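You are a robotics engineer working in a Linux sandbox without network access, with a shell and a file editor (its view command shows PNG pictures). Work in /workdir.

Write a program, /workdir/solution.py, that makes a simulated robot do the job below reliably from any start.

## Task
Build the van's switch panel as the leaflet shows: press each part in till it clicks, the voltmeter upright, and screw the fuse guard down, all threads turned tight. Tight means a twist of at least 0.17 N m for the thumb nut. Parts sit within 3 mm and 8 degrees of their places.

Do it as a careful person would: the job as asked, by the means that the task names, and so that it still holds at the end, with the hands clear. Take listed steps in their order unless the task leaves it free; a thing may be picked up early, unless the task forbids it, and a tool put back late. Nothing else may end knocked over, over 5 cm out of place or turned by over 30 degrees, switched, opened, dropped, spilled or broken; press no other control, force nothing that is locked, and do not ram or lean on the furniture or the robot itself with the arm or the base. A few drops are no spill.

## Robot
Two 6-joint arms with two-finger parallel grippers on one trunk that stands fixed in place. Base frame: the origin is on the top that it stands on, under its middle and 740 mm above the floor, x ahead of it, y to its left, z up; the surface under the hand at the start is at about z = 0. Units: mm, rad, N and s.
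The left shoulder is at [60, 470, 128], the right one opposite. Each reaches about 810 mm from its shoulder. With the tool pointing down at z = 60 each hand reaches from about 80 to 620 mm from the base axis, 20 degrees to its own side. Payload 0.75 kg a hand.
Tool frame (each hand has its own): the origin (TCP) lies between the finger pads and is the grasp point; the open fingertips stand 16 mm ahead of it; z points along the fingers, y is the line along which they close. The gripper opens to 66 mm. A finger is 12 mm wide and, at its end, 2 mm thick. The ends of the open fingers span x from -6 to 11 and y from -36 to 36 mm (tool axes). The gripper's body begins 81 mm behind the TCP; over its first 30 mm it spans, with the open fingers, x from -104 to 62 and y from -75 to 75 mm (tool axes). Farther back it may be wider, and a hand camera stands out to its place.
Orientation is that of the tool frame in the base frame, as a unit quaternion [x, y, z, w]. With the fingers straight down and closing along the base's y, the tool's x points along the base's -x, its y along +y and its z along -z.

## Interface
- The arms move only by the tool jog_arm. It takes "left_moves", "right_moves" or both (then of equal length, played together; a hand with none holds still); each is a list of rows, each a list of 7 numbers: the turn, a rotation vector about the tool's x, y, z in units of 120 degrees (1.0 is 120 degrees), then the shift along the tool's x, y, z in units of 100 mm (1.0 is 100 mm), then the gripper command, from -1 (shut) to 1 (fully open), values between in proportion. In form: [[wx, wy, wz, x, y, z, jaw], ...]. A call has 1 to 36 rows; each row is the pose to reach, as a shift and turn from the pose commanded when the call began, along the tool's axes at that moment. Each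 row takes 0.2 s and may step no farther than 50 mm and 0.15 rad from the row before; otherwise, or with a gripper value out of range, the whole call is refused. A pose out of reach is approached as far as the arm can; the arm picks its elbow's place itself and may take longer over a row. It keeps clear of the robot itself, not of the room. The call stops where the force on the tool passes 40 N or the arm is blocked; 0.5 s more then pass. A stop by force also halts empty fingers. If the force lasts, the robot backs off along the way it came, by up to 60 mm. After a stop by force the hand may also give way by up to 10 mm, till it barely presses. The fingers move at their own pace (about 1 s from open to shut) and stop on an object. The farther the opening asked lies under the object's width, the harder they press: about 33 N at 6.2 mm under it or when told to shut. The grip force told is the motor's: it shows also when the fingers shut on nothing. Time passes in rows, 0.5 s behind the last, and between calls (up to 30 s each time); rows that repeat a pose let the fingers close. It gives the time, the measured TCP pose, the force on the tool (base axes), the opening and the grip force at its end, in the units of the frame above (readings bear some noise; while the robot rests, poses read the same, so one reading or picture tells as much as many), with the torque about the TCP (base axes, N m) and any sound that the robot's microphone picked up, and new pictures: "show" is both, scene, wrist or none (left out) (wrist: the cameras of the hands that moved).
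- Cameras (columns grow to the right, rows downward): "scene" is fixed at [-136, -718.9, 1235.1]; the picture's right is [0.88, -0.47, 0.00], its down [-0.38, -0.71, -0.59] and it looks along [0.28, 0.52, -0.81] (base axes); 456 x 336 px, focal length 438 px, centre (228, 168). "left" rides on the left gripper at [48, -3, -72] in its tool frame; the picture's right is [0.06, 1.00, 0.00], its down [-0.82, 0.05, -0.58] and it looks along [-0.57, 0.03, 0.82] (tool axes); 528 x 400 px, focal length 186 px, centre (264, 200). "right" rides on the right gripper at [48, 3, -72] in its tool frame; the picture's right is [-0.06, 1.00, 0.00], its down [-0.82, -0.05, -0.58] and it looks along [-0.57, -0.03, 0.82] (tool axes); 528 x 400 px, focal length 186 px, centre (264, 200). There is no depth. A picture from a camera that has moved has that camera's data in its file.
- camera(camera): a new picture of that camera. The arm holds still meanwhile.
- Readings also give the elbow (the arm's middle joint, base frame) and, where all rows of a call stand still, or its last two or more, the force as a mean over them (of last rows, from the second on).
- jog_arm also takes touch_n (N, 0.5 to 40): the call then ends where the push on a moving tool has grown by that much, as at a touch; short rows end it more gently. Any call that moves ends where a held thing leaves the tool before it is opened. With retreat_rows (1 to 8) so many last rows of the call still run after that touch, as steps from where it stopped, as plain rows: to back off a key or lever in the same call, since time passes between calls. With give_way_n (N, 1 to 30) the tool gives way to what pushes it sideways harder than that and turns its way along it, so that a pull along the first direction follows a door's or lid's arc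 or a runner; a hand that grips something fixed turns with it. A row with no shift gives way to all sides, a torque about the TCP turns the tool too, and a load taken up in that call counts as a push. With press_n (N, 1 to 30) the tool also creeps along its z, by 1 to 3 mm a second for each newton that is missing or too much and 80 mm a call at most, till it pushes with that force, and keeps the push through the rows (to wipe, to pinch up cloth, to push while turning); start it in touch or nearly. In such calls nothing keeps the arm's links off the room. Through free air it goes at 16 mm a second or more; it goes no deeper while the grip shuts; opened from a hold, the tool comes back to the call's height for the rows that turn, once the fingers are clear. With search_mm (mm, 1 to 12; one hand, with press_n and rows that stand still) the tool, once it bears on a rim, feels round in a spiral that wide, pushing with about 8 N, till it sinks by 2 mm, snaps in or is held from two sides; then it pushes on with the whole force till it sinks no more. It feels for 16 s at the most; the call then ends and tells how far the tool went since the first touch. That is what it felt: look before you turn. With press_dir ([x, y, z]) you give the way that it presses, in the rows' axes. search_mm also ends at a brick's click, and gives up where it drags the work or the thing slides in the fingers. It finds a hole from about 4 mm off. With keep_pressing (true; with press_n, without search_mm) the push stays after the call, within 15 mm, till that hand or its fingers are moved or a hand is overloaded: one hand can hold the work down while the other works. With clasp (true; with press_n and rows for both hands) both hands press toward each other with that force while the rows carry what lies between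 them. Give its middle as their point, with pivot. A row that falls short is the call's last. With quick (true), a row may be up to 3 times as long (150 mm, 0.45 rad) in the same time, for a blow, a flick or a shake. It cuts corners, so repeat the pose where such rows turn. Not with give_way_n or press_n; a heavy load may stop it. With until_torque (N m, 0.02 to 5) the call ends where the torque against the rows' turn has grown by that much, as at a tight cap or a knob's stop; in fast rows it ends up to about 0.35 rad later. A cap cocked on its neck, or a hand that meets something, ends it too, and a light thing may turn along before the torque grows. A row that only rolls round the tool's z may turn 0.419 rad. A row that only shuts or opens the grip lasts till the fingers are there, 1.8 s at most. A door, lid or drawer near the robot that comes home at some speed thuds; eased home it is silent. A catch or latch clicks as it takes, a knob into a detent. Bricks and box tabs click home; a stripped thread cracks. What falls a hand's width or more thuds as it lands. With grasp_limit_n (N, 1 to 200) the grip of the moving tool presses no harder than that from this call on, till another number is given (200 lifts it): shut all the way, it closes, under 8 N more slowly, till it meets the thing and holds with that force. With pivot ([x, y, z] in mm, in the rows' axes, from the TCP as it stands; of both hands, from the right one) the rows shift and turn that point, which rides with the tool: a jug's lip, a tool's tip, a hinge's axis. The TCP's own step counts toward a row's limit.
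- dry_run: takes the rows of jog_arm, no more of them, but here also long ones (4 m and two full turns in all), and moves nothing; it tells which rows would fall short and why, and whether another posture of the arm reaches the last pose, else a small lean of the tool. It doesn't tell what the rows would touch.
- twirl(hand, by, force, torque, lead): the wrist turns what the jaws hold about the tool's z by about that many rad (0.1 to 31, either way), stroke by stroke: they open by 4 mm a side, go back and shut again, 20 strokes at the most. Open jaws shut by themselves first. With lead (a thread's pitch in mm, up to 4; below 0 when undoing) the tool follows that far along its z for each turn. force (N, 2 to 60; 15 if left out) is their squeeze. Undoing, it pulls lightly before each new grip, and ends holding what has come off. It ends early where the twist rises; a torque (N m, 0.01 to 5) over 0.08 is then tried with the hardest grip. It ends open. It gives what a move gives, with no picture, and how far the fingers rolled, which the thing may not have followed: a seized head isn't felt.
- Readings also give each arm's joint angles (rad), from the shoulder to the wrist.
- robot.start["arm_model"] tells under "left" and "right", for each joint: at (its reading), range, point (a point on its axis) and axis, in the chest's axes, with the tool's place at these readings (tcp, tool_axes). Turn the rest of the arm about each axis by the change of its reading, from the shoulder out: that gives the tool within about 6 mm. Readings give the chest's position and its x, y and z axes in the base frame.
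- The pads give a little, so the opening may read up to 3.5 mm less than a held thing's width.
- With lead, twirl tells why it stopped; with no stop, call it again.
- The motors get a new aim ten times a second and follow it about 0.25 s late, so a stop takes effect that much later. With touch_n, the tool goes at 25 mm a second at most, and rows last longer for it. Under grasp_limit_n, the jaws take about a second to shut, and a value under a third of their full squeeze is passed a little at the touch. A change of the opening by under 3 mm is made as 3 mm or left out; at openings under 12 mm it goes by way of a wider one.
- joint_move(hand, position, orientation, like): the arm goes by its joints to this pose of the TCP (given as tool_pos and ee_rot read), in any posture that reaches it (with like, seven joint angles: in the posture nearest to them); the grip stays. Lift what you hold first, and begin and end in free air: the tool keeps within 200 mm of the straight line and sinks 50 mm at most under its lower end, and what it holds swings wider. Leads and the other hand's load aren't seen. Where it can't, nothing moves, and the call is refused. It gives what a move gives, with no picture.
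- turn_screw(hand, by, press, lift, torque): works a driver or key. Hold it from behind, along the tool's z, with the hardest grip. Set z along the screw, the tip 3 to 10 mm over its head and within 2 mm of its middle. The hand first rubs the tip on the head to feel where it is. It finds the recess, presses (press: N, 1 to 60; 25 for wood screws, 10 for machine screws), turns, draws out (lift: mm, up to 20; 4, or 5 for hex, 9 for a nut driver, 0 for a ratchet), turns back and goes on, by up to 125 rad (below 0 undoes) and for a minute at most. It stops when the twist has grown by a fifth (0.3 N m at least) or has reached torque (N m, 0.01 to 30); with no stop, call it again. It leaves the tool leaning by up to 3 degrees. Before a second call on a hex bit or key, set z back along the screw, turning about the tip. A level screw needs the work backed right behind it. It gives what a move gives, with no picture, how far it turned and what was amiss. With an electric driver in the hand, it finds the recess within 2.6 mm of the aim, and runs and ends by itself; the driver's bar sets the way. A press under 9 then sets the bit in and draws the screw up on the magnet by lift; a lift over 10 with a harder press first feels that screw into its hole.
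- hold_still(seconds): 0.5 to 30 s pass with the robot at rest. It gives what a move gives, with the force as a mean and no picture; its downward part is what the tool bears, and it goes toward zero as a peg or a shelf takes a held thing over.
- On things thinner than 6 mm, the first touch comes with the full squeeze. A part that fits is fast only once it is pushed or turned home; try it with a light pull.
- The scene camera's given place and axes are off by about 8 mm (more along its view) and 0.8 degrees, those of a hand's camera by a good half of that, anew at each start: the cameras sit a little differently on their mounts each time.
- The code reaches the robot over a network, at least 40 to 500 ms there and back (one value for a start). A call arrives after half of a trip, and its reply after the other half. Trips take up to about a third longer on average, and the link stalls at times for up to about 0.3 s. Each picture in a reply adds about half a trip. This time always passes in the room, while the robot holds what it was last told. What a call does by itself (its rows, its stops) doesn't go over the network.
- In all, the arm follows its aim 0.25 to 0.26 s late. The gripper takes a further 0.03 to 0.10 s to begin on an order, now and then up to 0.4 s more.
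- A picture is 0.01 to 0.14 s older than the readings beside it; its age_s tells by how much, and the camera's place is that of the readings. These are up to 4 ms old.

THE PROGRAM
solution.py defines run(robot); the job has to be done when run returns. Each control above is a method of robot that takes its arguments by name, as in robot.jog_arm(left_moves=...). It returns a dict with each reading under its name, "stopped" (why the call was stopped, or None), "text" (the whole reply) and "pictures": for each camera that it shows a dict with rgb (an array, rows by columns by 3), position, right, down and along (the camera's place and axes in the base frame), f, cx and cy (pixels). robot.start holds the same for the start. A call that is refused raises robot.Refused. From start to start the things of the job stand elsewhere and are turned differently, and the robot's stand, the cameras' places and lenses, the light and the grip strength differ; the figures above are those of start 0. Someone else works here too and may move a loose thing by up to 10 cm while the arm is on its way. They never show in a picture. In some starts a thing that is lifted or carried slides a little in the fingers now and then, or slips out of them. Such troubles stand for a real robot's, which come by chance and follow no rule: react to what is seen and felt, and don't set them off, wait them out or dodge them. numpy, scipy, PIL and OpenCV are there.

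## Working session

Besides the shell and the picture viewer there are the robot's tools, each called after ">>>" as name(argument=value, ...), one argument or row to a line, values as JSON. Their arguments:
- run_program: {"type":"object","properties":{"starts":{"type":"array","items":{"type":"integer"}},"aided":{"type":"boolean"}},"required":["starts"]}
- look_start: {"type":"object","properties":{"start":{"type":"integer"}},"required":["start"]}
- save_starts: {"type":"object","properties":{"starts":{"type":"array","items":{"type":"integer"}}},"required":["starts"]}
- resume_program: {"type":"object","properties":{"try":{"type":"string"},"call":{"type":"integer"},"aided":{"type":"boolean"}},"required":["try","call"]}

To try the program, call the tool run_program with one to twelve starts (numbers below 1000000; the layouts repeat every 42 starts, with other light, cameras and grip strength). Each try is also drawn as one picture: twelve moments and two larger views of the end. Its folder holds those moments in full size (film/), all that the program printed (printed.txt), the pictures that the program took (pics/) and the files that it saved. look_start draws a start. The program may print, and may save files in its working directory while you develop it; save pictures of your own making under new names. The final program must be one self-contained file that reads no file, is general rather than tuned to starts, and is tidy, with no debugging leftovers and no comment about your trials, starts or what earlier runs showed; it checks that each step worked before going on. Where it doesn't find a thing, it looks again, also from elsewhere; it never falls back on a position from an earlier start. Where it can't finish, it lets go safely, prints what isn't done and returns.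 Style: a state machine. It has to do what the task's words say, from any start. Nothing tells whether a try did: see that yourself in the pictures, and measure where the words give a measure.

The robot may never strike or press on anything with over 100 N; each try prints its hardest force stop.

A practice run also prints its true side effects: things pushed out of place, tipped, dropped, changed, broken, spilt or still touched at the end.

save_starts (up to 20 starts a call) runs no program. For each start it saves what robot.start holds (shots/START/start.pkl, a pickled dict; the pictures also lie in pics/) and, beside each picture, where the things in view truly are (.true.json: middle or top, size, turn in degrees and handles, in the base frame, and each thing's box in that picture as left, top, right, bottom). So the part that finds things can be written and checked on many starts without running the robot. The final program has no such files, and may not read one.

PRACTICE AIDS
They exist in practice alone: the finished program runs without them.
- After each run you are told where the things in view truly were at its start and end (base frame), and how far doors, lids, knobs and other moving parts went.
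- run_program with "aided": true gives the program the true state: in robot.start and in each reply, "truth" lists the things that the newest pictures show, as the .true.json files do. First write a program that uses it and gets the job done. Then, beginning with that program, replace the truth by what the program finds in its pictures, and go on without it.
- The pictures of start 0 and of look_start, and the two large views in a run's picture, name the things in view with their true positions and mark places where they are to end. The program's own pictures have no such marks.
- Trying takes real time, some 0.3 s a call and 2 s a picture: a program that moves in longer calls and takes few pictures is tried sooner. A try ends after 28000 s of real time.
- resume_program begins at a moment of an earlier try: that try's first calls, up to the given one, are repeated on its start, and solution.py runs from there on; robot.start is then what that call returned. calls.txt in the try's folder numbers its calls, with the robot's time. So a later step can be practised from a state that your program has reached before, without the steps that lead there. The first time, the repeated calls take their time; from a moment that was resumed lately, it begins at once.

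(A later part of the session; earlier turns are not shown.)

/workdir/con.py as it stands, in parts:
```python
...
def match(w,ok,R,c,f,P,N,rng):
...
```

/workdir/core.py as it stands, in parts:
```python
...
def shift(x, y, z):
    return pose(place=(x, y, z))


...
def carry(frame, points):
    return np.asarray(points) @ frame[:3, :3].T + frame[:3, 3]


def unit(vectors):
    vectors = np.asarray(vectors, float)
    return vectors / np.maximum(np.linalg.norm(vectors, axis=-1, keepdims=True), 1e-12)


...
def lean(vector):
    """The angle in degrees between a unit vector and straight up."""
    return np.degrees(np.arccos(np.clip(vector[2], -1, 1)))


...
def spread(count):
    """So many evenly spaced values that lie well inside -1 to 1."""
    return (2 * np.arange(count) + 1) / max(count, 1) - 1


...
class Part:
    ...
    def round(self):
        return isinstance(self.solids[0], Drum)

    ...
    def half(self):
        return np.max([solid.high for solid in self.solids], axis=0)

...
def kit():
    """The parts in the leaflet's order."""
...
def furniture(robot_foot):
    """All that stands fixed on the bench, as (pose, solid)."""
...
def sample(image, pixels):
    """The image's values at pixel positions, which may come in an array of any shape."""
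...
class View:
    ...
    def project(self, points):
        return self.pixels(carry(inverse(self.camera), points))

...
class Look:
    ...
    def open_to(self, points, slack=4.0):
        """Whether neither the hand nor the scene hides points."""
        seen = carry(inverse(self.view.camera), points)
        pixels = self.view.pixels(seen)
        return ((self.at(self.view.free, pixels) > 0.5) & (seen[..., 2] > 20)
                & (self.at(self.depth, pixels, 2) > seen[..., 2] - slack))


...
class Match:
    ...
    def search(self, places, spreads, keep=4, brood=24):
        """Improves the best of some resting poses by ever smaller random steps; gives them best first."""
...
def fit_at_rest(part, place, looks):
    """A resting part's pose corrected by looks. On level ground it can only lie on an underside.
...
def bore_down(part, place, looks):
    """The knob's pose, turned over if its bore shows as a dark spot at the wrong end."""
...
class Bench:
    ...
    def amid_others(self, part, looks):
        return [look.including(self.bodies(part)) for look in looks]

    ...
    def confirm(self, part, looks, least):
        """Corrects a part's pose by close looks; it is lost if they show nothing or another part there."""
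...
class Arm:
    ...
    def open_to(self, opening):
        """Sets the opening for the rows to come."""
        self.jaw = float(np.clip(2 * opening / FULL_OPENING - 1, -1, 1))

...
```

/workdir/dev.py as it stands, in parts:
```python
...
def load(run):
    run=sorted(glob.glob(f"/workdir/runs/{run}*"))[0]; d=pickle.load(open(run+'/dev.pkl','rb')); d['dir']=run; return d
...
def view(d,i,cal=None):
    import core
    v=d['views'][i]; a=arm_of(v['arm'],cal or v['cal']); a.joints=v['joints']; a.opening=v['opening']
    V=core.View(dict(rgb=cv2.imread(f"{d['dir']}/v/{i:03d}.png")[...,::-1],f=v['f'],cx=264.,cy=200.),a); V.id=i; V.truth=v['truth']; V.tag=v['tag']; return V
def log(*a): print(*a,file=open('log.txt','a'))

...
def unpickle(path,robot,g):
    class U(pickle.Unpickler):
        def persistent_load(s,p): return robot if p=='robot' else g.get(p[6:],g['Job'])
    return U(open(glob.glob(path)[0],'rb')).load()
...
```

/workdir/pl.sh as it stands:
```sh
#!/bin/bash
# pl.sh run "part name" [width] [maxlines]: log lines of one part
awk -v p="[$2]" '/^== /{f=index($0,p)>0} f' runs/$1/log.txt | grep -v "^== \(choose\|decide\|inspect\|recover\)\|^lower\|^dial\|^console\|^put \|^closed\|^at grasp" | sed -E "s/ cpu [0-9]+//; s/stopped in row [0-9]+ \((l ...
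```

```bash
cd /workdir && cat src/b_kit.py && cat src/h_plan.py
```

```text
# ----------------------------------------------------------------------------------------------
# Shapes
# ----------------------------------------------------------------------------------------------

class Solid:
    """A painted box between two corners."""

    def __init__(self, paint, size, heights, at=(0, 0)):
        half = np.multiply(size, (0.5, 0.5))
        self.paint = paint
        self.low, self.high = np.r_[np.subtract(at, half), heights[0]], np.r_[at + half, heights[1]]
        self.middle, self.half = (self.low + self.high) / 2, (self.high - self.low) / 2

    def corners(self):
        return np.array(list(itertools.product(*zip(self.low, self.high))))

    def hull(self):
        return self.corners()

    def spans(self, eye, rays):
        first, second = (self.low - eye) / rays, (self.high - eye) / rays
        return np.minimum(first, second), np.maximum(first, second)

    def entry(self, eye, rays):
        """How far along each ray the solid begins; infinite where the ray misses it."""
        near, far = self.spans(eye, rays)
        near = np.maximum(np.maximum(near[..., 0], near[..., 1]), near[..., 2])
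        far = np.minimum(np.minimum(far[..., 0], far[..., 1]), far[..., 2])
        return np.where((near < far) & (near > 0), near, np.inf)

    def edges(self, eye, spacing):
        """Points on the edges that the eye faces, and the edges' directions."""
        points, directions = [], []
        for axis, signs in itertools.product(range(3), itertools.product((-1, 1), repeat=2)):
            corner = np.insert(signs, axis, 0)
            if (corner * (eye - self.middle) > self.half).any():
                count = int(2 * self.half[axis] / spacing)
                along = np.eye(3)[axis]
                points.append(self.middle + (corner + np.outer(spread(count), along)) * self.half)
                directions += [along] * count
        return np.vstack(points + [np.zeros((0, 3))]), np.reshape(directions, (-1, 3))


class Drum(Solid):
    """A painted cylinder along z."""

    def hull(self):
        angles = np.pi * spread(36)
        return self.middle + self.half * [(np.cos(a), np.sin(a), end) for a in angles for end in (-1, 1)]

    def spans(self, eye, rays):
        near, far = super().spans(eye, rays)
        x, y = eye[..., 0] - self.middle[0], eye[..., 1] - self.middle[1]
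        speed, ahead = rays[..., 0] ** 2 + rays[..., 1] ** 2, -rays[..., 0] * x - rays[..., 1] * y
        chord = np.sqrt(np.maximum(ahead ** 2 - speed * (x ** 2 + y ** 2 - self.half[0] ** 2), 0))
        near[..., 0], far[..., 0] = (ahead - chord) / speed, (ahead + chord) / speed
        return near, far

    def edges(self, eye, spacing):
        offset, radius = eye - self.middle, self.half[0]
        angles = np.pi * spread(int(2 * np.pi * radius / spacing))
        outward = np.c_[np.cos(angles), np.sin(angles), 0 * angles]
        points, directions = [], []
        for end in (-1, 1):
            faced = outward[(outward @ offset > radius) | (end * offset[2] > self.half[2])]
            points.append(self.middle + radius * faced + (0, 0, end * self.half[2]))
            directions.append(np.cross((0, 0, 1), faced))
        if length(offset[:2]) > radius:
            heights = spread(int(2 * self.half[2] / spacing)) * self.half[2]
            for angle in heading(offset) + np.array([-1, 1]) * np.arccos(radius / length(offset[:2])):
                points.append(self.middle + [(radius * np.cos(angle), radius * np.sin(angle), 0)]
                              + np.outer(heights, (0, 0, 1)))
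                directions.append(np.tile((0, 0, 1), (len(heights), 1)))
        return np.vstack(points), np.vstack(directions)


def spread(count):
    """So many evenly spaced values that lie well inside -1 to 1."""
    return (2 * np.arange(count) + 1) / max(count, 1) - 1


def first_hit(solids, eye, rays):
    """The index of the solid that each ray meets first, -1 for none, and how far along it."""
    rays = np.where(rays == 0, 1e-9, rays)
    entries = np.array([solid.entry(eye, rays) for solid in solids])
    depth = entries.min(0)
    return np.where(np.isfinite(depth), entries.argmin(0), -1), depth


# ----------------------------------------------------------------------------------------------
# The kit
# ----------------------------------------------------------------------------------------------

MAT, RACK, FACE = 9.0, 17.0, 53.0
MAT_SIZE, MAT_AT, RACK_SIZE, RACK_AT = (280.0, 860.0), (-10.0, 0.0), (19.0, 191.0), (0.2, 310.0)
CONSOLE, GUARD = (150.0, 320.0), (205.0, 26.0)
COLUMNS = (108.0, 69.0, 30.0, -9.0)
ROCKER_ROW, FUSE_ROW = 33.9, -46.0
ROCKER_HOLE, ROUND_HOLE = (36.2, 20.8), 28.4
ROUND_HOLES = {"voltmeter": (33.9, -78.0), "charger": (33.9, -130.0), "outlet": (-40.0, -130.0)}
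SHAFT, SHAFT_TOP = (-40.0, -85.0), FACE + 13
STUDS, STUD_TOP = ((-46.0, 140.0), (-46.0, -41.0)), FACE + 25


def floor_height(points):
    """The height of the bench, the mat or the console under points, a little inside their rims."""
    height = 0.0
    for size, at, top in ((MAT_SIZE, MAT_AT, MAT), (RACK_SIZE, RACK_AT, RACK), (CONSOLE, (0, 0), FACE)):
        inside = (np.multiply(size, 0.5) - abs(points[..., :2] - at)).min(-1)
        height = np.where((inside > -1.5) & (points[..., 2] > top - 2) | (inside > 2.5), top, height)
    return height


@dataclass(eq=False)
class Part:
    """A part of the kit. Its own z points up when it is seated, its x along its longer side.

    It meets the console at the height "entry" above its seat, and the fingers bring it down to
    "leeway" above it. The voltmeter's "dial" is the angle from its x to the top of its scale.
    "decoys" are spots where it was sought in vain, "picks" the tool poses that were tried on it.
    """
    name: str
    kind: str
    solids: list
    seat: np.ndarray
    entry: float
    leeway: float
    unseen: tuple = ()
    place: np.ndarray = None
    dial: float = None
    done: bool = False
    tumbled: bool = False
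    decoys: list = field(default_factory=list)
    picks: list = field(default_factory=list)

    @property
    def round(self):
        return isinstance(self.solids[0], Drum)

    @property
    def colour(self):
        """The paint by which the part is best told from the others."""
        return next((solid.paint for solid in self.solids if solid.paint not in ("black", "steel", "white", "hole")
                     and solid.half[2] > 0.5), "black")

    @property
    def half(self):
        return np.max([solid.high for solid in self.solids], axis=0)

    @cached_property
    def hull(self):
        return np.vstack([solid.hull() for solid in (*self.solids, *self.unseen) if solid.half[2] > 0.5])

    @cached_property
    def balls(self):
        """Balls without thickness all over the part's hull."""
        points = np.vstack([self.hull * (t, 1, 1) for t in np.linspace(1, 0, int(self.half[0] / 20) + 1)])
        return np.c_[points, np.zeros(len(points))]

    @cached_property
    def undersides(self):
        """The directions, in the part's frame, that can point down while it rests on level ground."""
        faces = np.unique(ConvexHull(self.hull).equations.round(3), axis=0)
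        normals, depths = unit(faces[:, :3]), -faces[:, 3]
        return normals[depths < np.where(normals @ normals.T > 0.85, depths, np.inf).min(1) + 0.01]

    @property
    def halfway(self):
        """The height above its seat under which the part has surely found its way in."""
        return (self.entry + self.leeway) / 2

    @property
    def started(self):
        """Whether the part was last seen standing in its seat, whether or not it is home."""
        foot = carry(self.place, (0, 0, -self.half[2])) - carry(self.seat, (0, 0, -self.half[2]))
        return length(foot[:2]) < 3 and lean(self.place[:3, 2]) < 26 and foot[2] < self.halfway + 2

    @property
    def sunk(self):
        """Whether the part was last seen so deep in its seat that pulling it would lift the console."""
        return self.started and (self.place - self.seat)[2, 3] < 4.2

    def askew(self, place):
        """By how many degrees a pose turns the voltmeter's scale from upright."""
        return wrap(np.degrees(heading(place[:3, 0])) + self.dial, 360)

    def toppled(self, place):
        """The pose turned on to its nearest underside."""
        down = place[:3, :3] @ self.undersides[(self.undersides @ place[2, :3]).argmin()]
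        axis = np.cross(down, (0, 0, -1))
        return pose(spin(unit(axis) * np.arctan2(length(axis), -down[2])) @ place[:3, :3], place[:3, 3])

    def on_level_ground(self, place):
        return np.ptp(floor_height(carry(place, 1.15 * self.hull) + (0, 0, 100))) == 0

    def wobble(self, place):
        """By how many degrees a pose on level ground misses a stable one."""
        return lean(self.toppled(place)[:3, :3] @ place[2, :3]) if self.on_level_ground(place) else 0.0

    def hover(self, places):
        """How far the part's lowest point is above the bench, the mat or the console in each pose."""
        points = self.hull @ places[..., :3, :3].swapaxes(-1, -2) + places[..., None, :3, 3]
        return (points[..., 2] - floor_height(points)).min(-1)

    def bodies(self, place=None):
        return [(self.place if place is None else place, solid) for solid in (*self.solids, *self.unseen)]


def discs(height, *layers):
    return [Drum(paint, size, (height - 0.1, height + 0.02 * (i + 1))) for i, (paint, size) in enumerate(layers)]


def kit():
    """The parts in the leaflet's order."""
    parts = []
    for colour, y in zip(("yellow", "blue", "green", "red"), COLUMNS):
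        solids = [Solid("black", (35.0, 20.2), (-17, 5)), Solid(colour, (43.2, 24), (5, 7.3)),
                  Solid(colour, (36.6, 19.4), (7.3, 16.6))]
        parts.append(Part(colour + " rocker", "rocker", solids, shift(ROCKER_ROW, y, FACE - 5), 22, 11))
    tops = {"voltmeter": [("steel", 33.4), ("white", 31)], "charger": [("teal", 33.4), ("black", 25)],
            "outlet": [("black", 33.4), ("white", 21.3), ("black", 18.2), ("brass", 4)]}
    for name, ((bezel, size), *layers) in tops.items():
        solids = [Drum("black", 27.7, (-17, 6.5)), Drum(bezel, 35.6, (6.5, 15.6)), Drum(bezel, size, (15.6, 16.7))]
        seat = shift(*ROUND_HOLES[name], FACE - 6.5)
        parts.append(Part(name, "module", solids + discs(16.7, *layers), seat, 23.5, 6))
    solids = [Drum("black", 24, (-8, 7)), Drum("black", 22.6, (7, 8)), Drum("hole", 6, (-8.02, -7.9))]
    parts.append(Part("knob", "knob", solids, shift(*SHAFT, FACE + 10), 11, 4))
    for colour, y in zip(("orange", "red", "brown", "blue"), COLUMNS):
        solids = [Solid(colour, (18.9, 4.9), (-2.7, 9.5)), Solid("print", (7.6, 4.4), (9.4, 9.52))]
        solids += [Solid("steel", (5.3, 0.8), (-9.5, -2.7), (x, 0)) for x in (-4.55, 4.55)]
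        seat = shift(FUSE_ROW, y, FACE + 2.7) @ turn_deg(2, 90)
        parts.append(Part(colour + " fuse", "fuse", solids, seat, 6.8, 5.5))
    seat = shift(*np.mean(STUDS, axis=0), FACE + 9) @ turn_deg(2, 90)
    solids = [Solid("clear", GUARD, (8.9, 9))] + [Drum("any", 6.4, (8.9, 9.02), (x, 0)) for x in (-90.5, 90.5)]
    parts.append(Part("guard", "guard", solids, seat, STUD_TOP - FACE, 1, (Solid("any", GUARD, (-9, 8.9)),)))
    for name, stud in zip(("left nut", "right nut"), STUDS):
        solids = [Drum("brass", 25, (-3.5, 6.5)), Drum("brass", 12, (-6.5, -3.5)), *discs(6.5, ("hole", 6))]
        parts.append(Part(name, "nut", solids, shift(*stud, FACE + 24), 7.5, 6))
    return parts


def furniture(robot_foot):
    """All that stands fixed on the bench, as (pose, solid)."""
    solids = [Solid("table", (740, 1170), (-50, 0), (0, robot_foot[1])),
              Solid("wood", MAT_SIZE, (0, MAT - 0.1), MAT_AT), Solid("mat", MAT_SIZE, (MAT - 0.1, MAT), MAT_AT),
              Solid("wood", CONSOLE, (MAT, FACE - 3)), Solid("white", CONSOLE, (FACE - 3, FACE)),
              Solid("grey", RACK_SIZE, (MAT, RACK), RACK_AT),
              Drum("any", 12, (FACE, FACE + 1.5), SHAFT), Drum("any", 6, (FACE, SHAFT_TOP), SHAFT)]
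    solids += [Drum("any", 6, (FACE, STUD_TOP), stud) for stud in STUDS]
    solids += [Solid("grey", (11, 25), (FACE, FACE + 3.3), (FUSE_ROW, y)) for y in COLUMNS]
    solids += [Solid("any", size, (FACE - 1, FACE + 0.1), at)
               for size, at in (((72, 160), (17, 50)), ((50, 90), (26, -104)), ((50, 86), (-48, -108)))]
    solids += [Solid("black", (26, 26), (MAT, MAT + 14), (69 * i, 154 * j)) for i in (-1, 1) for j in (-1, 1)]
    bodies = [(np.eye(4), solid) for solid in solids]
    bodies.append((shift(148, 15, 0) @ turn_deg(1, 30), Solid("any", (140, 500), (0, 320), (70, 0))))
    robot = [Drum("any", 110, (0, 30)), Drum("any", 60, (0, 600))]
    for y in (-470, 470):
        robot += [Drum("any", 200, (0, 20), (60, y)), Drum("any", 134, (0, 160), (60, y)),
                  Solid("any", (260, 280), (0, 130), (-50, y))]
    return bodies + [(shift(*robot_foot[:2], 0), solid) for solid in robot]


# ----------------------------------------------------------------------------------------------
# Choosing grasps
# ----------------------------------------------------------------------------------------------

APPROACH, LIFT, FINGER_ROOM = 32.0, 30.0, 10.0
REST_SPOTS = ([(-112, y) for y in range(-240, 241, 60)] + [(-195, y) for y in (-120, -40, 40, 120)]
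              + [(x, y) for x in (-50, 40) for y in (-290, -225, 225, 290)])
REGRASP_EFFORT, STEEPEST_LEAN = 3.0, 57.0


@dataclass(eq=False)
class Grasp:
    """The tool's pose in a part's frame, the part's width between the fingers, and their room around it.

    Only a square grasp, with the pads flat on the part, is fit to take it to its seat.
    """
    tool: np.ndarray
    width: float
    room: float = FINGER_ROOM
    square: bool = True

    @property
    def tilt(self):
        return lean(-self.tool[:3, 2])


def grasp_at(frame, depth, width, middle=PAD_MIDDLE):
    """The grasp along a frame's x, from its z, with its origin so deep behind the fingertips."""
    return Grasp(frame @ turn_deg(2, 90) @ DOWN @ shift(-middle, 0, depth - FINGERTIP), width)


def grasps_of(part):
    """Grasps across the guard, and along the x of other parts, so that these can be tipped upright."""
    if part.kind == "guard":
        return [grasp_at(shift(-32, 0, 0) @ turn_deg(2, -90) @ turn_deg(0, tilt), 5, GUARD[1])
                for tilt in (0, -12, 12, -24, 24)]
    grasps = []
    for tilt in np.arange(180, -180, -15 if part.round else -7.5):
        tilted = turn_deg(0, tilt)
        sine, cosine = tilted[2, 1:3]
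        if part.kind == "rocker":
            grasps.append(grasp_at(shift(0, 0, 6.2) @ tilted, 7, 43.2))
        elif part.kind == "fuse":
            aside = np.sign(sine) * (1.9 - 5 * abs(cosine)) * (abs(sine) > 0.3)
            grasps.append(grasp_at(shift(0, aside, 4.4 - 2.4 * cosine) @ tilted, 0, 18.9))
        elif part.kind == "module" and abs(tilt) < 120:
            grasps.append(grasp_at(shift(0, 0, 11.5) @ tilted, 6, 35.6))
        elif part.kind == "module":
            grasps.append(grasp_at(shift(0, 0, -9) @ tilted, 5, 27.7))
        elif part.kind == "knob":
            grasps.append(grasp_at(tilted, 4, 24))
        else:
            grasps.append(grasp_at(shift(0, 0, 1.5) @ tilted, 5, 25, PAD_MIDDLE if tilt else 0))
    return grasps


def makeshift_grasps(part):
    """For a part in a tight spot: the usual grasps with less room, and pinches from above any way round."""
    less = shift(0, 0, 0 if part.kind == "fuse" else -2.5)
    grasps = [Grasp(grasp.tool @ less, grasp.width, FINGER_ROOM / 2) for grasp in grasps_of(part)]
    ground = max(carry(part.place, part.hull)[:, 2].min(), floor_height(part.place[:3, 3]))
    depth = min(4, part.place[2, 3] - ground - 0.4)
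    for yaw, aside, tilt in itertools.product(range(0, 360, 15), (0, -4, 4), (0, -20, 20, -38, 38)):
        frame = shift(*part.place[:3, 3]) @ turn_deg(2, yaw) @ shift(0, aside, 0)
        across = carry(inverse(frame) @ part.place, part.hull)[:, 0]
        frame = frame @ shift((across.min() + across.max()) / 2, 0, abs(tilt) / 12) @ turn_deg(0, tilt)
        if np.ptp(across) < FULL_OPENING - FINGER_ROOM:
            grasps.append(Grasp(grasp_at(inverse(part.place) @ frame, depth, 0).tool, np.ptp(across), 6, False))
    return grasps


def alike_turns(part, place):
    """The turns about its own axis, in degrees, that leave a part's shape as it is."""
    if not part.round:
        return 0, 180
    return np.degrees(np.arctan2(-place[2, 0], place[2, 1])) + np.arange(0, 360, 15)


def standing(part, turned, height):
    """A turned pose of a part, with its lowest point at some height."""
    return shift(0, 0, height - carry(turned, part.hull)[:, 2].min()) @ turned


def effort(arm, scene, tool, opening, gap, margin=4.0):
    """How awkward it is to have the open hand at a pose and to come and go; infinite if it cannot be."""
    if lean(-tool[:3, 2]) > STEEPEST_LEAN:
        return np.inf
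    postures = []
    for place in (tool, tool @ shift(0, 0, -APPROACH), shift(0, 0, LIFT) @ tool):
        postures.append(arm.posture(place, opening))
        if postures[-1] is None or abs(postures[-1] - postures[0]).max() > 0.6:
            return np.inf
    fingers = scene.slack(moved(tool, finger_pair(opening)), 6)
    if fingers < gap or scene.slack(moved(tool, BODY_BALLS), 5) < margin or arm.slack(scene, postures[1], opening, 5, False) < margin:
        return np.inf
    q = postures[0]
    return ((lean(-tool[:3, 2]) / 45) ** 2 + max(0, 0.5 - arm.linkage.room(q)) * 3 + max(0, 0.7 - q[4]) * 2
            + max(0, -0.3 - q[2]) + max(0, gap + 2 - fingers) / 3)


def easiest(ways):
    """Of tuples that begin with an effort, the one with the least; None if none can be done."""
    return min((way for way in ways if np.isfinite(way[0])), key=lambda way: way[0], default=None)


class Planner:
    """Finds the ways to take one part to its seat: at once, or by putting it down in a better pose."""

    def __init__(self, arms, bench, part, held=False):
        self.arms, self.part = arms, part
        self.scene = bench.scene(part)
        self.grasps = grasps_of(part)
        self.gap = -0.2 if part.kind == "fuse" else 0.8
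        self.held = held
        self.steepest = {"nut": 4, "module": 22, "knob": 22}.get(part.kind, 62) + 3 * held
        self.seat_way, self.rest_way, self.outlook = map(cache, (self.seat_way, self.rest_way, self.outlook))

    def effort(self, arm, grasp, place):
        """The grasp that the hand has in fact is allowed closer to things than the planned ones."""
        gap, margin = (self.gap - 1.5, 0.5) if self.held and grasp not in self.grasps else (self.gap, 4.0)
        return effort(arm, self.scene, place @ grasp.tool, grasp.width + grasp.room, gap, margin)

    def seat_way(self, arm, grasp, dial):
        """(effort, pose) of the best way round in which to hold the part to its seat, or None."""
        part = self.part
        if not grasp.square or grasp.tilt > self.steepest:
            return None
        turns = alike_turns(part, part.seat) if dial is None else (-dial,)
        return easiest((1.5 * self.effort(arm, grasp, shift(0, 0, part.leeway) @ seat), seat)
                       for seat in (part.seat @ turn_deg(2, angle) for angle in turns))

    def outlook(self, spot, yaw, tilt):
        """The effort that remains once the part rests in a pose; infinite if there is no room for it."""
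        place = settled(self.part, shift(*spot, 30) @ turn_deg(2, yaw) @ turn_deg(0, tilt))
        balls = moved(shift(0, 0, 3) @ place, self.part.balls)
        if self.scene.slack(balls, 3) < 2.9 or np.ptp(floor_height(balls[:, :3] + (0, 0, 100))) > 0:
            return np.inf
        picks = self.picks(self.grasps, place, None)
        way = self.direct(picks) or easiest((8 + cost + grasp.tilt / 10 + abs(spot[1]) / 100,)
                                            for cost, _, grasp, _, _ in picks)
        return REGRASP_EFFORT + way[0] if way else np.inf

    def rests(self, arm, grasp, tilt):
        """The ways to let go of the part so that it comes to rest with some tilt: (effort, pose)."""
        part = self.part
        releases = [(0, 0), (0, 4)] if part.kind == "guard" else [(0, 0), (6, 0), (-6, 0), (12, 0), (-12, 0), (0, 4)]
        tipped = [(abs(askew) / 12 + drop / 2, standing(part, turn_deg(0, tilt + askew), drop)) for askew, drop in releases]
        for spot, yaw in itertools.product(REST_SPOTS, range(0, 360, 30)):
            stand = shift(*spot, floor_height(np.r_[spot, 100])) @ turn_deg(2, yaw)
            for cost, place in tipped:
                cost += self.effort(arm, grasp, stand @ place)
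                if np.isfinite(cost):
                    alike_yaw = 0 if part.round and tilt == 0 else (yaw + 180 * (tilt < 0)) % (360 if tilt else 180)
                    yield cost + self.outlook(spot, alike_yaw, abs(tilt)), stand @ place
                    break

    def rest_way(self, arm, grasp):
        """(effort, pose) of the best place in which to let go of the part for another grasp, or None."""
        upright = None if self.part.kind == "fuse" else easiest(self.rests(arm, grasp, 0))
        if upright or self.part.kind == "guard":
            return upright
        return easiest(way for tilt in (90, -90) for way in self.rests(arm, grasp, tilt))

    def makeshift_rest(self, arm, grasp):
        """(effort, pose) of a place in which to set the part down however it hangs in the fingers, or None."""
        ways = []
        for spot, yaw, tilt in itertools.product(REST_SPOTS, range(0, 360, 45), (0, -25, 25)):
            hanging = turn_deg(2, yaw) @ turn_deg(1, tilt) @ DOWN @ inverse(grasp.tool)
            hanging[:3, 3] = (*spot, 0)
            place = standing(self.part, hanging, floor_height(np.r_[spot, 100]) + 3)
            if self.scene.slack(moved(shift(0, 0, 12) @ place, self.part.balls), 15) > 14:
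                ways.append((self.effort(arm, grasp, place) + 20, place))
        return easiest(ways)

    def picks(self, grasps, place, dial):
        """Each way to pick the part up from a pose: (effort, arm, grasp, alike pose, dial)."""
        picks = []
        for grasp in grasps:
            for angle in alike_turns(self.part, place) if grasp.square else (0,):
                alike = place @ turn_deg(2, angle)
                tool = alike @ grasp.tool
                if lean(-tool[:3, 2]) <= STEEPEST_LEAN and abs(tool[2, 1]) < (0.3 if self.part.round else 0.8):
                    picks += [(self.effort(arm, grasp, alike) + 3 * abs(tool[2, 1]), arm, grasp, alike,
                               None if dial is None else dial - angle) for arm in self.arms]
        return [pick for pick in picks if np.isfinite(pick[0])]

    def direct(self, picks):
        """The best of some picks after which the part can go straight to its seat, or None."""
        return easiest((cost + way[0], arm, grasp, alike, dial) for cost, arm, grasp, alike, dial in picks
                       if (way := self.seat_way(arm, grasp, dial)))

    @staticmethod
    def varied(picks):
        """The easiest picks that differ in the arm, the tilt or the side that the camera is on."""
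        kinds = {}
        for pick in sorted(picks, key=lambda pick: pick[0]):
            _, arm, grasp, _, _ = pick
            kinds.setdefault((arm, round(grasp.tilt / 15 + 0.1), grasp.tool[2, 0] > 0), pick)
        return kinds.values()

    def fresh(self, picks):
        """Picks made dearer for each like one that was tried on the part, and dropped after three."""
        for cost, arm, grasp, alike, dial in picks:
            steps = [difference(tool, alike @ grasp.tool) for tool in self.part.picks]
            tries = sum(length(step[:3]) < 0.3 and length(step[3:]) < 20 for step in steps)
            if tries < 3:
                yield cost + 1.5 * tries ** 2, arm, grasp, alike, dial

    def pick(self):
        """The pick to begin with, or None. As a last resort the fingers may brush what lies around."""
        part = self.part
        for grasps, overlap in ((self.grasps, 0), (makeshift_grasps(part), 0), (makeshift_grasps(part), 1.2)):
            self.gap -= overlap
            picks = list(self.fresh(self.picks(grasps, part.place, part.dial)))
            best = self.direct(picks)
            bound = REGRASP_EFFORT + (3 if part.kind == "fuse" else 0.5)
            for cost, arm, grasp, alike, dial in self.varied(picks):
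                if best is None or cost + bound < best[0]:
                    way = self.rest_way(arm, grasp) or not grasp.square and self.makeshift_rest(arm, grasp)
                    best = easiest(filter(None, [best, way and (cost + way[0], arm, grasp, alike, dial)]))
            if best:
                return best
        return None
```

```bash
cd /workdir && cat dev.py build.py exp/full.py exp/rk.py; cat t60_new.txt
```

```text
"""development hooks: logging of views, truth"""
import pickle,numpy as np,cv2,os,time,glob
np.set_printoptions(linewidth=200,suppress=True,precision=2)
VIEWS=[]; STATE={'truth':{},'tag':'','n':0}
class Rec:
    def __init__(s,r): s.r=r; s.start=r.start; s.Refused=r.Refused; s.note(r.start); STATE['start']={k:v for k,v in r.start.items()}; os.makedirs('v',exist_ok=True)
    def note(s,rep):
        if rep.get('truth'): STATE['truth']=rep['truth']
    def __getattr__(s,n):
        f=getattr(s.r,n)
        def g(**k):
            rep=f(**k); s.note(rep); STATE['n']+=1; STATE['t']=rep.get('t',STATE.get('t')); return rep
        return g
def hook(G):
    V=G['View']; init=V.__init__
    def new(self,picture,arm):
        init(self,picture,arm); self.id=len(VIEWS)
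        cv2.imwrite(f'v/{self.id:03d}.png',np.asarray(picture['rgb'])[...,::-1],[cv2.IMWRITE_PNG_COMPRESSION,1])
        VIEWS.append(dict(id=self.id,arm=arm.name,joints=self.joints,opening=self.opening,f=self.focal,tool=self.tool,camera=self.camera,tag=STATE['tag'],truth=STATE['truth'],call=STATE['n'],cal=(arm.offsets.copy(),arm.mount_error.copy(),arm.base.copy(),arm.given_mount)))
    V.__init__=new
def tag(t): STATE['tag']=t
def save(**k): pickle.dump(dict(views=VIEWS,**k),open('dev.pkl','wb'))
def load(run):
    run=sorted(glob.glob(f"/workdir/runs/{run}*"))[0]; d=pickle.load(open(run+'/dev.pkl','rb')); d['dir']=run; return d
def arm_of(name,cal):
    import core
    class R: start=pickle.load(open('/workdir/shots/0/start.pkl','rb'))
    a=core.Arm(R,name,[]); a.offsets,a.mount_error,a.base,a.given_mount=cal; return a
def view(d,i,cal=None):
    import core
    v=d['views'][i]; a=arm_of(v['arm'],cal or v['cal']); a.joints=v['joints']; a.opening=v['opening']
    V=core.View(dict(rgb=cv2.imread(f"{d['dir']}/v/{i:03d}.png")[...,::-1],f=v['f'],cx=264.,cy=200.),a); V.id=i; V.truth=v['truth']; V.tag=v['tag']; return V
def log(*a): print(*a,file=open('log.txt','a'))

def mark(name,arms,bench,**extra):
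    st=dict(arms={a.name:{k:v for k,v in vars(a).items() if k not in('robot','linkage','reply','sightings')} for a in arms},parts=[{k:v for k,v in vars(p).items() if k in('place','done','dial','seat')} for p in bench.parts],foot=bench.foot,start=STATE['start'],extra=extra,truth=STATE['truth'])
    pickle.dump(st,open(f'mark_{name}.pkl','wb')); log('MARK',name,'call',STATE['n'])
def restore(G,robot,path):
    st=pickle.load(open(glob.glob('/workdir/runs/'+path)[0],'rb')); STATE['start']=st['start']; STATE['truth']=st['truth']
    class R: start=st['start']
    arms=[]
    for n,v in st['arms'].items():
        a=G['Arm'](R,n); vars(a).update(v); a.robot=robot; a.take_readings(robot.start); arms.append(a)
    b=G['Bench'](st['foot']); b.foot=st['foot']
    for p,v in zip(b.parts,st['parts']): vars(p).update(v)
    return arms,b,st['extra']

# ---- job-level hooks
import io,sys
G={}
_hook=hook
def hook(g): G.update(g); G['_g']=g; _hook(g)
class _P(pickle.Pickler):
    def persistent_id(s,o):
        if isinstance(o,Rec): return 'robot'
        if isinstance(o,type) and G['_g'].get(o.__name__) is o and o.__module__ not in('collections','builtins') and not o.__module__.startswith('scipy'): return 'class '+o.__name__
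    def reducer_override(s,o):
        c=type(o)
        if G['_g'].get(c.__name__) is c and c.__module__!='collections' and not c.__module__.startswith('scipy'):
            v=dict(vars(o))
            if c.__name__=='Arm': v.pop('reply',None); v['sightings']=[]
            if c.__name__=='Part': v={k:x for k,x in v.items() if k not in('hull','undersides','balls')}
            return _new,(c,),v
        return NotImplemented
def _new(c): return object.__new__(c)
def state(job,st):
    n=st.__name__; STATE['tag']=(job.part.name if job.part else '')+' '+n
    log(f"== {n} [{job.part.name if job.part else ''}] call {STATE['n']} t {STATE.get('t')} cpu {time.process_time():.0f} view {len(VIEWS)}")
    os.makedirs('m',exist_ok=True)
    if not os.path.exists(f"m/{STATE['n']}.pkl"):
        with open(f"m/{STATE['n']}.pkl",'wb') as f: _P(f).dump(dict(job=job,state=n,truth=STATE['truth']))
    if STATE.get('stop') and STATE['stop'](job,n): raise SystemExit
def unpickle(path,robot,g):
    class U(pickle.Unpickler):
        def persistent_load(s,p): return robot if p=='robot' else g.get(p[6:],g['Job'])
    return U(open(glob.glob(path)[0],'rb')).load()
def resume(robot,run,call):
    g=G['_g']; d=unpickle(f'/workdir/runs/{run}*/m/{call}.pkl',robot,g); job=d['job']; STATE['n']=call; STATE['truth']=d['truth']
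    for a in job.arms: a.take_readings(robot.start)
    fresh=g['Bench'](np.mean([a.base for a in job.arms],axis=0)); job.bench.fixed=fresh.fixed
    for p,f in zip(job.bench.parts,fresh.parts):
        for k,v in vars(f).items():
            if k not in('place','dial','done','decoys') or k not in vars(p): setattr(p,k,v)
    return job,getattr(job,d['state'])
NAMES={'rocker':'rocker module','fuse':'blade fuse','nut':'thumb nut','knob':'dimmer knob','guard':'fuse guard','voltmeter':'voltmeter','charger':'charging module','outlet':'outlet module'}
def truth(part,place):
    T=STATE['truth']
    if not T: return ''
    for t in T:
        if t['name'] in('switch console','switch kit board'): STATE['O']=np.array([340,t['centre'][1],0])
    if 'O' not in STATE: return ''
    T=[t for t in T if t['name']==NAMES.get(part.kind,NAMES.get(part.name))]
    if not T: return ''
    t=min(T,key=lambda t:np.linalg.norm(t['centre']-STATE['O']-place[:3,3])); return f"truth {t['centre']-STATE['O']} yaw {t['yaw']} tilt {t['tilt']}"
def draw(part,P,look,size=150):
    from crop import crop
    import copy
    g=G['_g'] if G else vars(__import__('core')); carry=g['carry']
    V=copy.copy(look.view); V.rgb=look.rgb.clip(0,255); im,f=crop(V,P[:3,3],1.3*np.linalg.norm(part.half[1:] if part.round else part.half),size*(2 if part.kind=='guard' else 1)); im=(255*(im/255.)**.7).astype(np.uint8)
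    eye=(g['inverse'](P)@V.camera)[:3,3]; pts=np.vstack([s.edges(eye,1.5 if part.kind!='guard' else 3)[0] for s in part.solids]); pts=pts[(1-g['first_hit'](part.solids,eye,pts-eye)[1])*np.linalg.norm(eye)<.5]
    for p in f(V.project(carry(P,pts))): cv2.circle(im,tuple(np.round(p*16).astype(int).clip(-1e6,1e6).astype(int)),7,(0,255,0) if 'red' in part.name or 'orange' in part.name else (0,0,255),-1,cv2.LINE_AA,4)
    return im
def fit(kind,part,place,looks,quality,*more):
    looks=looks if isinstance(looks,list) else [looks]; os.makedirs('f',exist_ok=True)
    for L in looks:
        try: cv2.imwrite(f'f/{L.view.id:03d}_{kind}_{quality:.2f}.png',draw(part,place,L))
        except Exception as e: pass
    log(kind,f'v{looks[0].view.id if looks else None} q {quality:.2f}',place[:3,3].round(1),*more,truth(part,place))
def parts(bench): log('lost:',[p.name for p in bench.lost()])
def reply(arm,*more):
    r=arm.reply; log('reply',r['stopped'],{k:v for k,v in r.items() if not k.startswith(('left_','right_','chest','stopped')) and k not in('text','t','truth','pictures')},arm.force,arm.opening,*more)
def short(arm):
    for k,v in arm.reply.items():
        if 'out of reach' in k: log('SHORT',k[:20],v,arm.joints-arm.aim)
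import glob,sys,re
raw=''.join(open(f).read() for f in sorted(glob.glob('/workdir/src/*.py'))).rstrip()+'\n'
clean=re.sub(r'(?m)^ *#dev .*\n','',raw); devsrc=re.sub(r'(?m)^( *)#dev ',r'\1',raw)
open('/workdir/core.py','w').write(clean)
if len(sys.argv)>1 and sys.argv[1]=='final': open('/workdir/solution.py','w').write(clean)
elif len(sys.argv)>1:
    open('/workdir/solution.py','w').write(devsrc+'\n\nimport sys\nsys.path.insert(0,"/workdir")\nimport dev\nlog=dev.log\ndev.hook(globals())\n'+open('/workdir/exp/'+sys.argv[1]+'.py').read())
def run(robot):
    robot=dev.Rec(robot); job=Job(robot)
    try: job.run(job.calibrate)
    finally: dev.save()
import os
RUN,CALL=open('/workdir/exp/rk.txt').read().split()
def run(robot):
    robot=dev.Rec(robot); job,state=dev.resume(robot,RUN,int(CALL)); self=job; part=job.part
    top, opening = shift(0, 0, part.half[2]), 9
    home = self.handiest([part.seat @ turn_deg(2, angle) @ grasp_at(top, 0, 0).tool for angle in alike_turns(part, part.seat)], opening)
    arm=self.arm; height=8
    arm.open_to(opening); self.move_to(shift(0,0,height+14)@home); arm.set_jaw(opening)
    arm.glide(shift(0,0,height)@home,5); arm.settle(shift(0,0,height)@home)
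    height=arm.lower(home,[6,4.5,3,1.5])
    for f,s in [(4,0),(8,0),(8,4),(8,-4),(8,7),(8,-7),(8,0),(14,0),(14,7),(14,-7),(14,11),(14,-11),(14,0),(20,0),(24,0)]:
        arm.push([shift(0,0,max(height-2,0))@home]*3,arm.tips,f,s); height=(arm.tool-home)[2,3]
        print(f,s,(arm.tool-home)[:3,3].round(1),arm.force,arm.sounds)
        if arm.sounds: break
    arm.relax(); arm.withdraw((0,0,30))
```

```bash
cd /workdir && cat > t84.py <<'EOF'
"""bore_down on all close looks at the knob"""
import os; os.environ['OMP_NUM_THREADS']='1'
import dev,core,glob,pickle,re,sys,numpy as np
from core import *
G=dict(vars(core)); G['Exp']=core.Job
def test(run):
    out=[]
    d=pickle.load(open(f'runs/{run}/dev.pkl','rb')); d['dir']='runs/'+run
    marks=sorted(int(os.path.basename(f)[:-4]) for f in glob.glob(d['dir']+'/m/*.pkl')); st=''; n=0
    for line in open(d['dir']+'/log.txt'):
        if line.startswith('=='): st=line
        m=re.match(r'close v(\d+) q (\S+) \[(.*?)\].*truth \[(.*)\] yaw (\S+) tilt (\S+)',line)
        if not m or 'knob' not in st or n>=4: continue
        n+=1
        c=int(re.search(r'call (\d+)',st)[1]); v0=int(re.search(r'view (\d+)',st)[1])
        job=dev.unpickle(f"{d['dir']}/m/{c}.pkl",None,G)['job']
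        ids=[v['id'] for v in d['views'][v0:v0+4] if v['tag'].endswith('locate')][:3]
        B=job.bench; B.fixed=furniture(np.mean([a.base for a in job.arms],axis=0))
        for p,f in zip(B.parts,kit()): p.solids=f.solids
        part=[p for p in B.parts if p.kind=='knob'][0]
        if part.place is None: continue
        looks=B.looks([dev.view(d,i) for i in ids])
        B.confirm(part,looks,0.12)
        if part.place is None: out.append(f'{run} {ids} lost'); continue
        looks=B.amid_others(part,looks); place,_=fit_at_rest(part,part.place,looks)
        ring = np.array([(np.cos(angle), np.sin(angle), 0) for angle in np.pi * spread(16)]); det=[]
        for look,end in itertools.product(looks,(-1,1)):
            face = place @ shift(0, 0, end * part.half[2])
            facing = end * unit(look.view.camera[:3, 3] - face[:3, 3]) @ face[:3, 2]
            middle, rim = (carry(face, np.vstack([radius * ring for radius in radii])) for radii in ((1, 2, 3), (6.5, 8)))
            if facing > 0.25 and look.open_to(middle).all():
                inner, outer = (sample(look.rgb, look.view.project(points)).mean(1) for points in (middle, rim))
                det.append((end,round(float(facing),2),round(float(1 - np.percentile(inner, 20) / np.median(outer)),2)))
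        new=bore_down(part,place,looks)
        out.append(f"{run} {ids} truth tilt {m[6]} fit {lean(place[:3,2]):.0f} -> {lean(new[:3,2]):.0f} {det}")
    return '\n'.join(out)
if __name__=='__main__':
    from multiprocessing import Pool
    R=[os.path.basename(os.path.dirname(x)) for a in sys.argv[1:] for x in sorted(glob.glob(f'runs/{a}/dev.pkl'))]
    with Pool(2) as P:
        for s in P.imap(test,R): print(s,flush=True)
EOF
sleep 120; cat t60_new.txt; echo; cat t60_after.txt | grep -A3 041 | head -50
```

```text
041_start102 27s tint 0.63
   OFF right nut at [-137. -212.   20.] by [-1.  0.  4.] 159 0 q0.55
041_start106 29s knob 0.60(0.50), guard 0.37, tint 0.41
041_start107 26s tint 0.72
041_start85 26s knob 0.68(0.57), tint 0.87
041_start93 26s tint 0.55
041_start95 32s tint 0.90
041_start96 25s guard 0.41, tint 0.41
041_start97 27s tint 0.89
041_start98 28s tint 0.92

041_start102 24s tint 0.63
   OFF right nut at [-137. -212.   20.] by [-1.  0.  4.] 159 0 q0.55
041_start106 26s guard 0.37, tint 0.41
041_start107 23s tint 0.72
041_start85 24s tint 0.87
041_start93 24s tint 0.55
041_start95 29s tint 0.90
041_start96 24s guard 0.41, tint 0.41
   LOST orange fuse [([127.0, 240.0, 12.0], 90, np.float64(0.25))]
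041_start97 25s tint 0.89
041_start98 26s tint 0.92
041_start99 28s tint 0.91
```

```bash
cd /workdir && timeout 550 python3 t84.py "041*" "029*" 2>&1 | cut -c1-220
```

```text
041_start102 [118, 119, 120] truth tilt 0 fit 0 -> 0 [(1, 0.89, 0.03), (1, 0.89, 0.0), (1, 0.89, 0.02)]
041_start106 [110, 111, 112] truth tilt 27 fit 24 -> 24 [(1, 0.7, 0.04), (1, 0.64, 0.02), (1, 0.99, 0.03)]
041_start107 [101, 102, 103] truth tilt 0 fit 0 -> 0 [(1, 0.89, -0.01), (1, 0.86, 0.0), (1, 0.86, 0.0)]
041_start85 [100, 101, 102] truth tilt 90 fit 90 -> 90 [(1, 0.4, 0.62), (1, 0.4, 0.36)]
041_start85 [106, 107, 108] truth tilt 180 fit 0 -> 180 [(1, 0.9, 0.92), (1, 0.91, 0.97), (1, 0.89, 0.96)]
041_start85 [121, 122, 123] truth tilt 180 fit 0 -> 180 [(1, 0.85, 0.93), (1, 0.86, 0.94), (1, 0.86, 0.95)]
041_start85 [136, 137, 138] truth tilt 180 fit 0 -> 180 [(1, 0.86, 0.93), (1, 0.86, 0.96), (1, 0.86, 0.97)]
041_start93 [100, 101, 102] truth tilt 0 fit 0 -> 0 [(1, 0.86, 0.02), (1, 0.9, 0.02), (1, 0.89, 0.04)]
041_start95 [116, 117, 118] truth tilt 90 fit 90 -> 90 [(1, 0.38, 0.01)]
041_start95 [120, 121, 122] truth tilt 90 fit 90 -> 90 [(1, 0.28, 0.02), (-1, 0.34, 0.78)]
041_start95 [126, 127, 128] truth tilt 90 fit 90 -> 90 [(1, 0.35, 0.05)]
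041_start95 [134, 135, 136] truth tilt 0 fit 0 -> 0 [(1, 0.87, -0.01), (1, 0.89, 0.01), (1, 0.9, 0.0)]
041_start96 [109, 110, 111] truth tilt 0 fit 0 -> 0 [(1, 0.88, 0.02), (1, 0.89, 0.0), (1, 0.9, -0.0)]
041_start97 [113, 114, 115] truth tilt 0 fit 0 -> 0 [(1, 0.9, 0.01), (1, 0.89, -0.0), (1, 0.89, 0.01)]
041_start98 [124, 125, 126] truth tilt 31 fit 32 -> 32 [(1, 0.34, -0.02), (1, 0.44, 0.02), (1, 0.83, 0.01)]
041_start99 [104, 105, 106] truth tilt 29 fit 29 -> 29 [(1, 1.0, 0.04), (1, 0.66, -0.0), (1, 0.67, 0.02)]
029_start46 [107, 108, 109] truth tilt 0 fit 2 -> 2 [(1, 0.89, 0.01), (1, 0.87, 0.02), (1, 0.84, 0.02)]
029_start47 [105, 106, 107] truth tilt 0 fit 0 -> 0 [(1, 0.88, 0.01), (1, 0.88, -0.0), (1, 0.87, 0.02)]
029_start48 [117, 118, 119] truth tilt 0 fit 2 -> 2 [(1, 0.89, 0.02), (1, 0.86, 0.02), (1, 0.85, 0.03)]
029_start58 [112, 113, 114] truth tilt 0 fit 0 -> 0 [(1, 0.91, 0.03), (1, 0.88, 0.01), (1, 0.92, 0.02)]
029_start62 [144, 145, 146] truth tilt 0 fit 0 -> 0 [(1, 0.85, 0.05), (1, 0.89, 0.0), (1, 0.89, 0.07)]
029_start63 [123, 124, 125] truth tilt 0 fit 1 -> 1 [(1, 0.9, 0.02), (1, 0.89, 0.01), (1, 0.9, 0.02)]
029_start69 [115, 116, 117] truth tilt 28 fit 30 -> 30 [(1, 0.56, 0.02), (1, 0.61, -0.01), (1, 1.0, 0.0)]
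029_start7 [114, 115, 116] truth tilt 0 fit 1 -> 1 [(1, 0.9, 0.02), (1, 0.9, 0.02), (1, 0.9, 0.0)]
029_start70 [105, 106, 107] truth tilt 0 fit 2 -> 2 [(1, 0.88, 0.01), (1, 0.87, -0.01), (1, 0.89, 0.04)]
029_start71 [113, 114, 115] truth tilt 0 fit 0 -> 0 [(1, 0.88, 0.01), (1, 0.88, 0.01), (1, 0.88, 0.0)]
029_start77 [118, 119, 120] truth tilt 0 fit 0 -> 0 [(1, 0.86, 0.01), (1, 0.91, 0.04), (1, 0.86, 0.07)]
```

```bash
cd /workdir && ./pl.sh 041_start85 knob 150 24; cat t60_new.txt | tail -2; cat t70.py
```

```text
== locate 434 t 1132.7 view 100
close v100 q 0.79 [-170.3 -273.9 9.6] [-0.5 -0.9 -3.2] 90 truth [-172. -273. 12.] yaw -88.0 tilt 90
== pick 439 t 1158.0 view 103
plan 5.4 right tilt 60 lean 30 True 10.0
pre v103 q 0.64 [-170.1 -273.1 11.5] [-0.2 0.0 -0.4] truth [-172. -273. 12.] yaw -88.0 tilt 90
hand v104 q 0.62 [-168.8 -273.4 38.4] [0.0 -0.0 0. 0.0 3.7 -0.1] 22.4 truth [-170. -273. 42.] yaw -88.0 tilt 90
decide 4.8 [-112. -180. 18.21] 50.5
== put_down 452 t 1197.5 view 105
hand v105 q 0.61 [-112.5 -180. 38.6] [-0. -0. 0. -0.0 0. -0.0] 22.4 truth [-112. -182. 39.] yaw -45.0 tilt 171
== locate 460 t 1222.4 view 106
close v106 q 0.81 [-110.7 -183.8 16.9] [2.0 -4.0 -0.1] 1 truth [-111. -183. 17.] yaw -44.0 tilt 180
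== pick 465 t 1249.4 view 109
plan 0.0 right tilt 0 lean 0 True 10.0
pre v109 q 0.79 [-110.6 -183.9 17.1] [0.1 -0.0 0.0] truth [-111. -183. 17.] yaw -44.0 tilt 180
hand v110 q 0.79 [-111.3 -184. 47.1] [0. -0. 0. 0.0 -0.0 -0.0] 23.0 truth [-112. -183. 47.] yaw -45.0 tilt 180
decide 0.0 [-40. -85. 63.] 0.13786597949285098
== insert 477 t 1275.0 view 111
hand v111 q 0.77 [-39.8 -84.6 80.4] [0. -0. 0. -0.0 -0.0 -0.0] 23.0 truth [-40. -84. 80.] yaw -59.0 tilt 180
AIM UNKNOWN None
reply None {"right joints allow a turn about the tool's z of": [3.491, -2.4], 'the right tool went since the first touch': [0.8, -0.8, -0.5]} [-0.6 4.
hand v112 q 0.80 [-38.4 -85.4 73.7] [-0. -0. 0. 0.0 0.0 0.0] 23.0 truth [-39. -85. 74.] yaw -57.0 tilt 180
SETBACK it did not find its way in
hand v113 q 0.85 [-32. -87. 105.2] [0. -0. 0. -0.0 0.0 0.0] 23.0 truth [-32. -87. 105.] yaw -59.0 tilt 179
decide 0.0 [-40. -85. 63.] 0.1460447562346979
041_start98 28s tint 0.92
041_start99 34s tint 0.91
import os; os.environ['OMP_NUM_THREADS']='1'
from t21 import *
import t21
def one(s):
    t21.rng=rng=np.random.default_rng(s+int(sys.argv[2]))
    try: b,arms,cy=bench_of(s)
    except IndexError: return f'{s} ?'
    out=[]
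    for p in b.parts:
        if p.place is None: continue
        t=time.time(); txt=f'{p.name[:4]}{p.kind[0]}({lean(p.place[:3,2]):.0f})'; first=p.place[:3,3].round(); odd=False
        n=[len(close_postures(a,b.scene(p),p,0)) for a in arms]
        if max(n)<3: txt+=f' LOOKS{n}'; odd=True
        for step in range(5):
            if p.name=='voltmeter': p.dial=rng.uniform(0,360) if lean(p.place[:3,2])<20 and p.dial is None else p.dial
            pl=Planner(arms,b,p); r=pl.pick()
            if r is None: txt+=f' NOPICK'; odd=True; break
            c,arm,g,al,p.dial=r
            if p.name=='voltmeter' and p.dial is None: p.dial=rng.uniform(0,360)
            w=pl.seat_way(arm,g,p.dial); w2=(pl.rest_way(arm,g) or pl.makeshift_rest(arm,g)) if not w or w[0]>5 else None
            txt+=f" {arm.name[0]}{g.tilt:.0f}/{lean(-(al@g.tool)[:3,2]):.0f}{'' if g.square else 'M'}"; odd|=not g.square
            if w and (not w2 or w[0]<w2[0]): txt+=f'>{c:.1f}'; break
            p.place=settled(p,p.toppled(w2[1])); txt+=f'@{p.place[0,3]:.0f},{p.place[1,3]:.0f}'
        p.place=p.seat; p.done=True
        if step>2 or odd or time.time()-t>25: out.append(txt+f' {first+(340,cy,0)} {time.time()-t:.0f}s')
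    return f'{s} '+' | '.join(out) if out else ''
if __name__=='__main__':
    from multiprocessing import Pool
    with Pool(2) as P:
        for s in P.imap(one,eval(sys.argv[1])):
            if s: print(s,flush=True)
```

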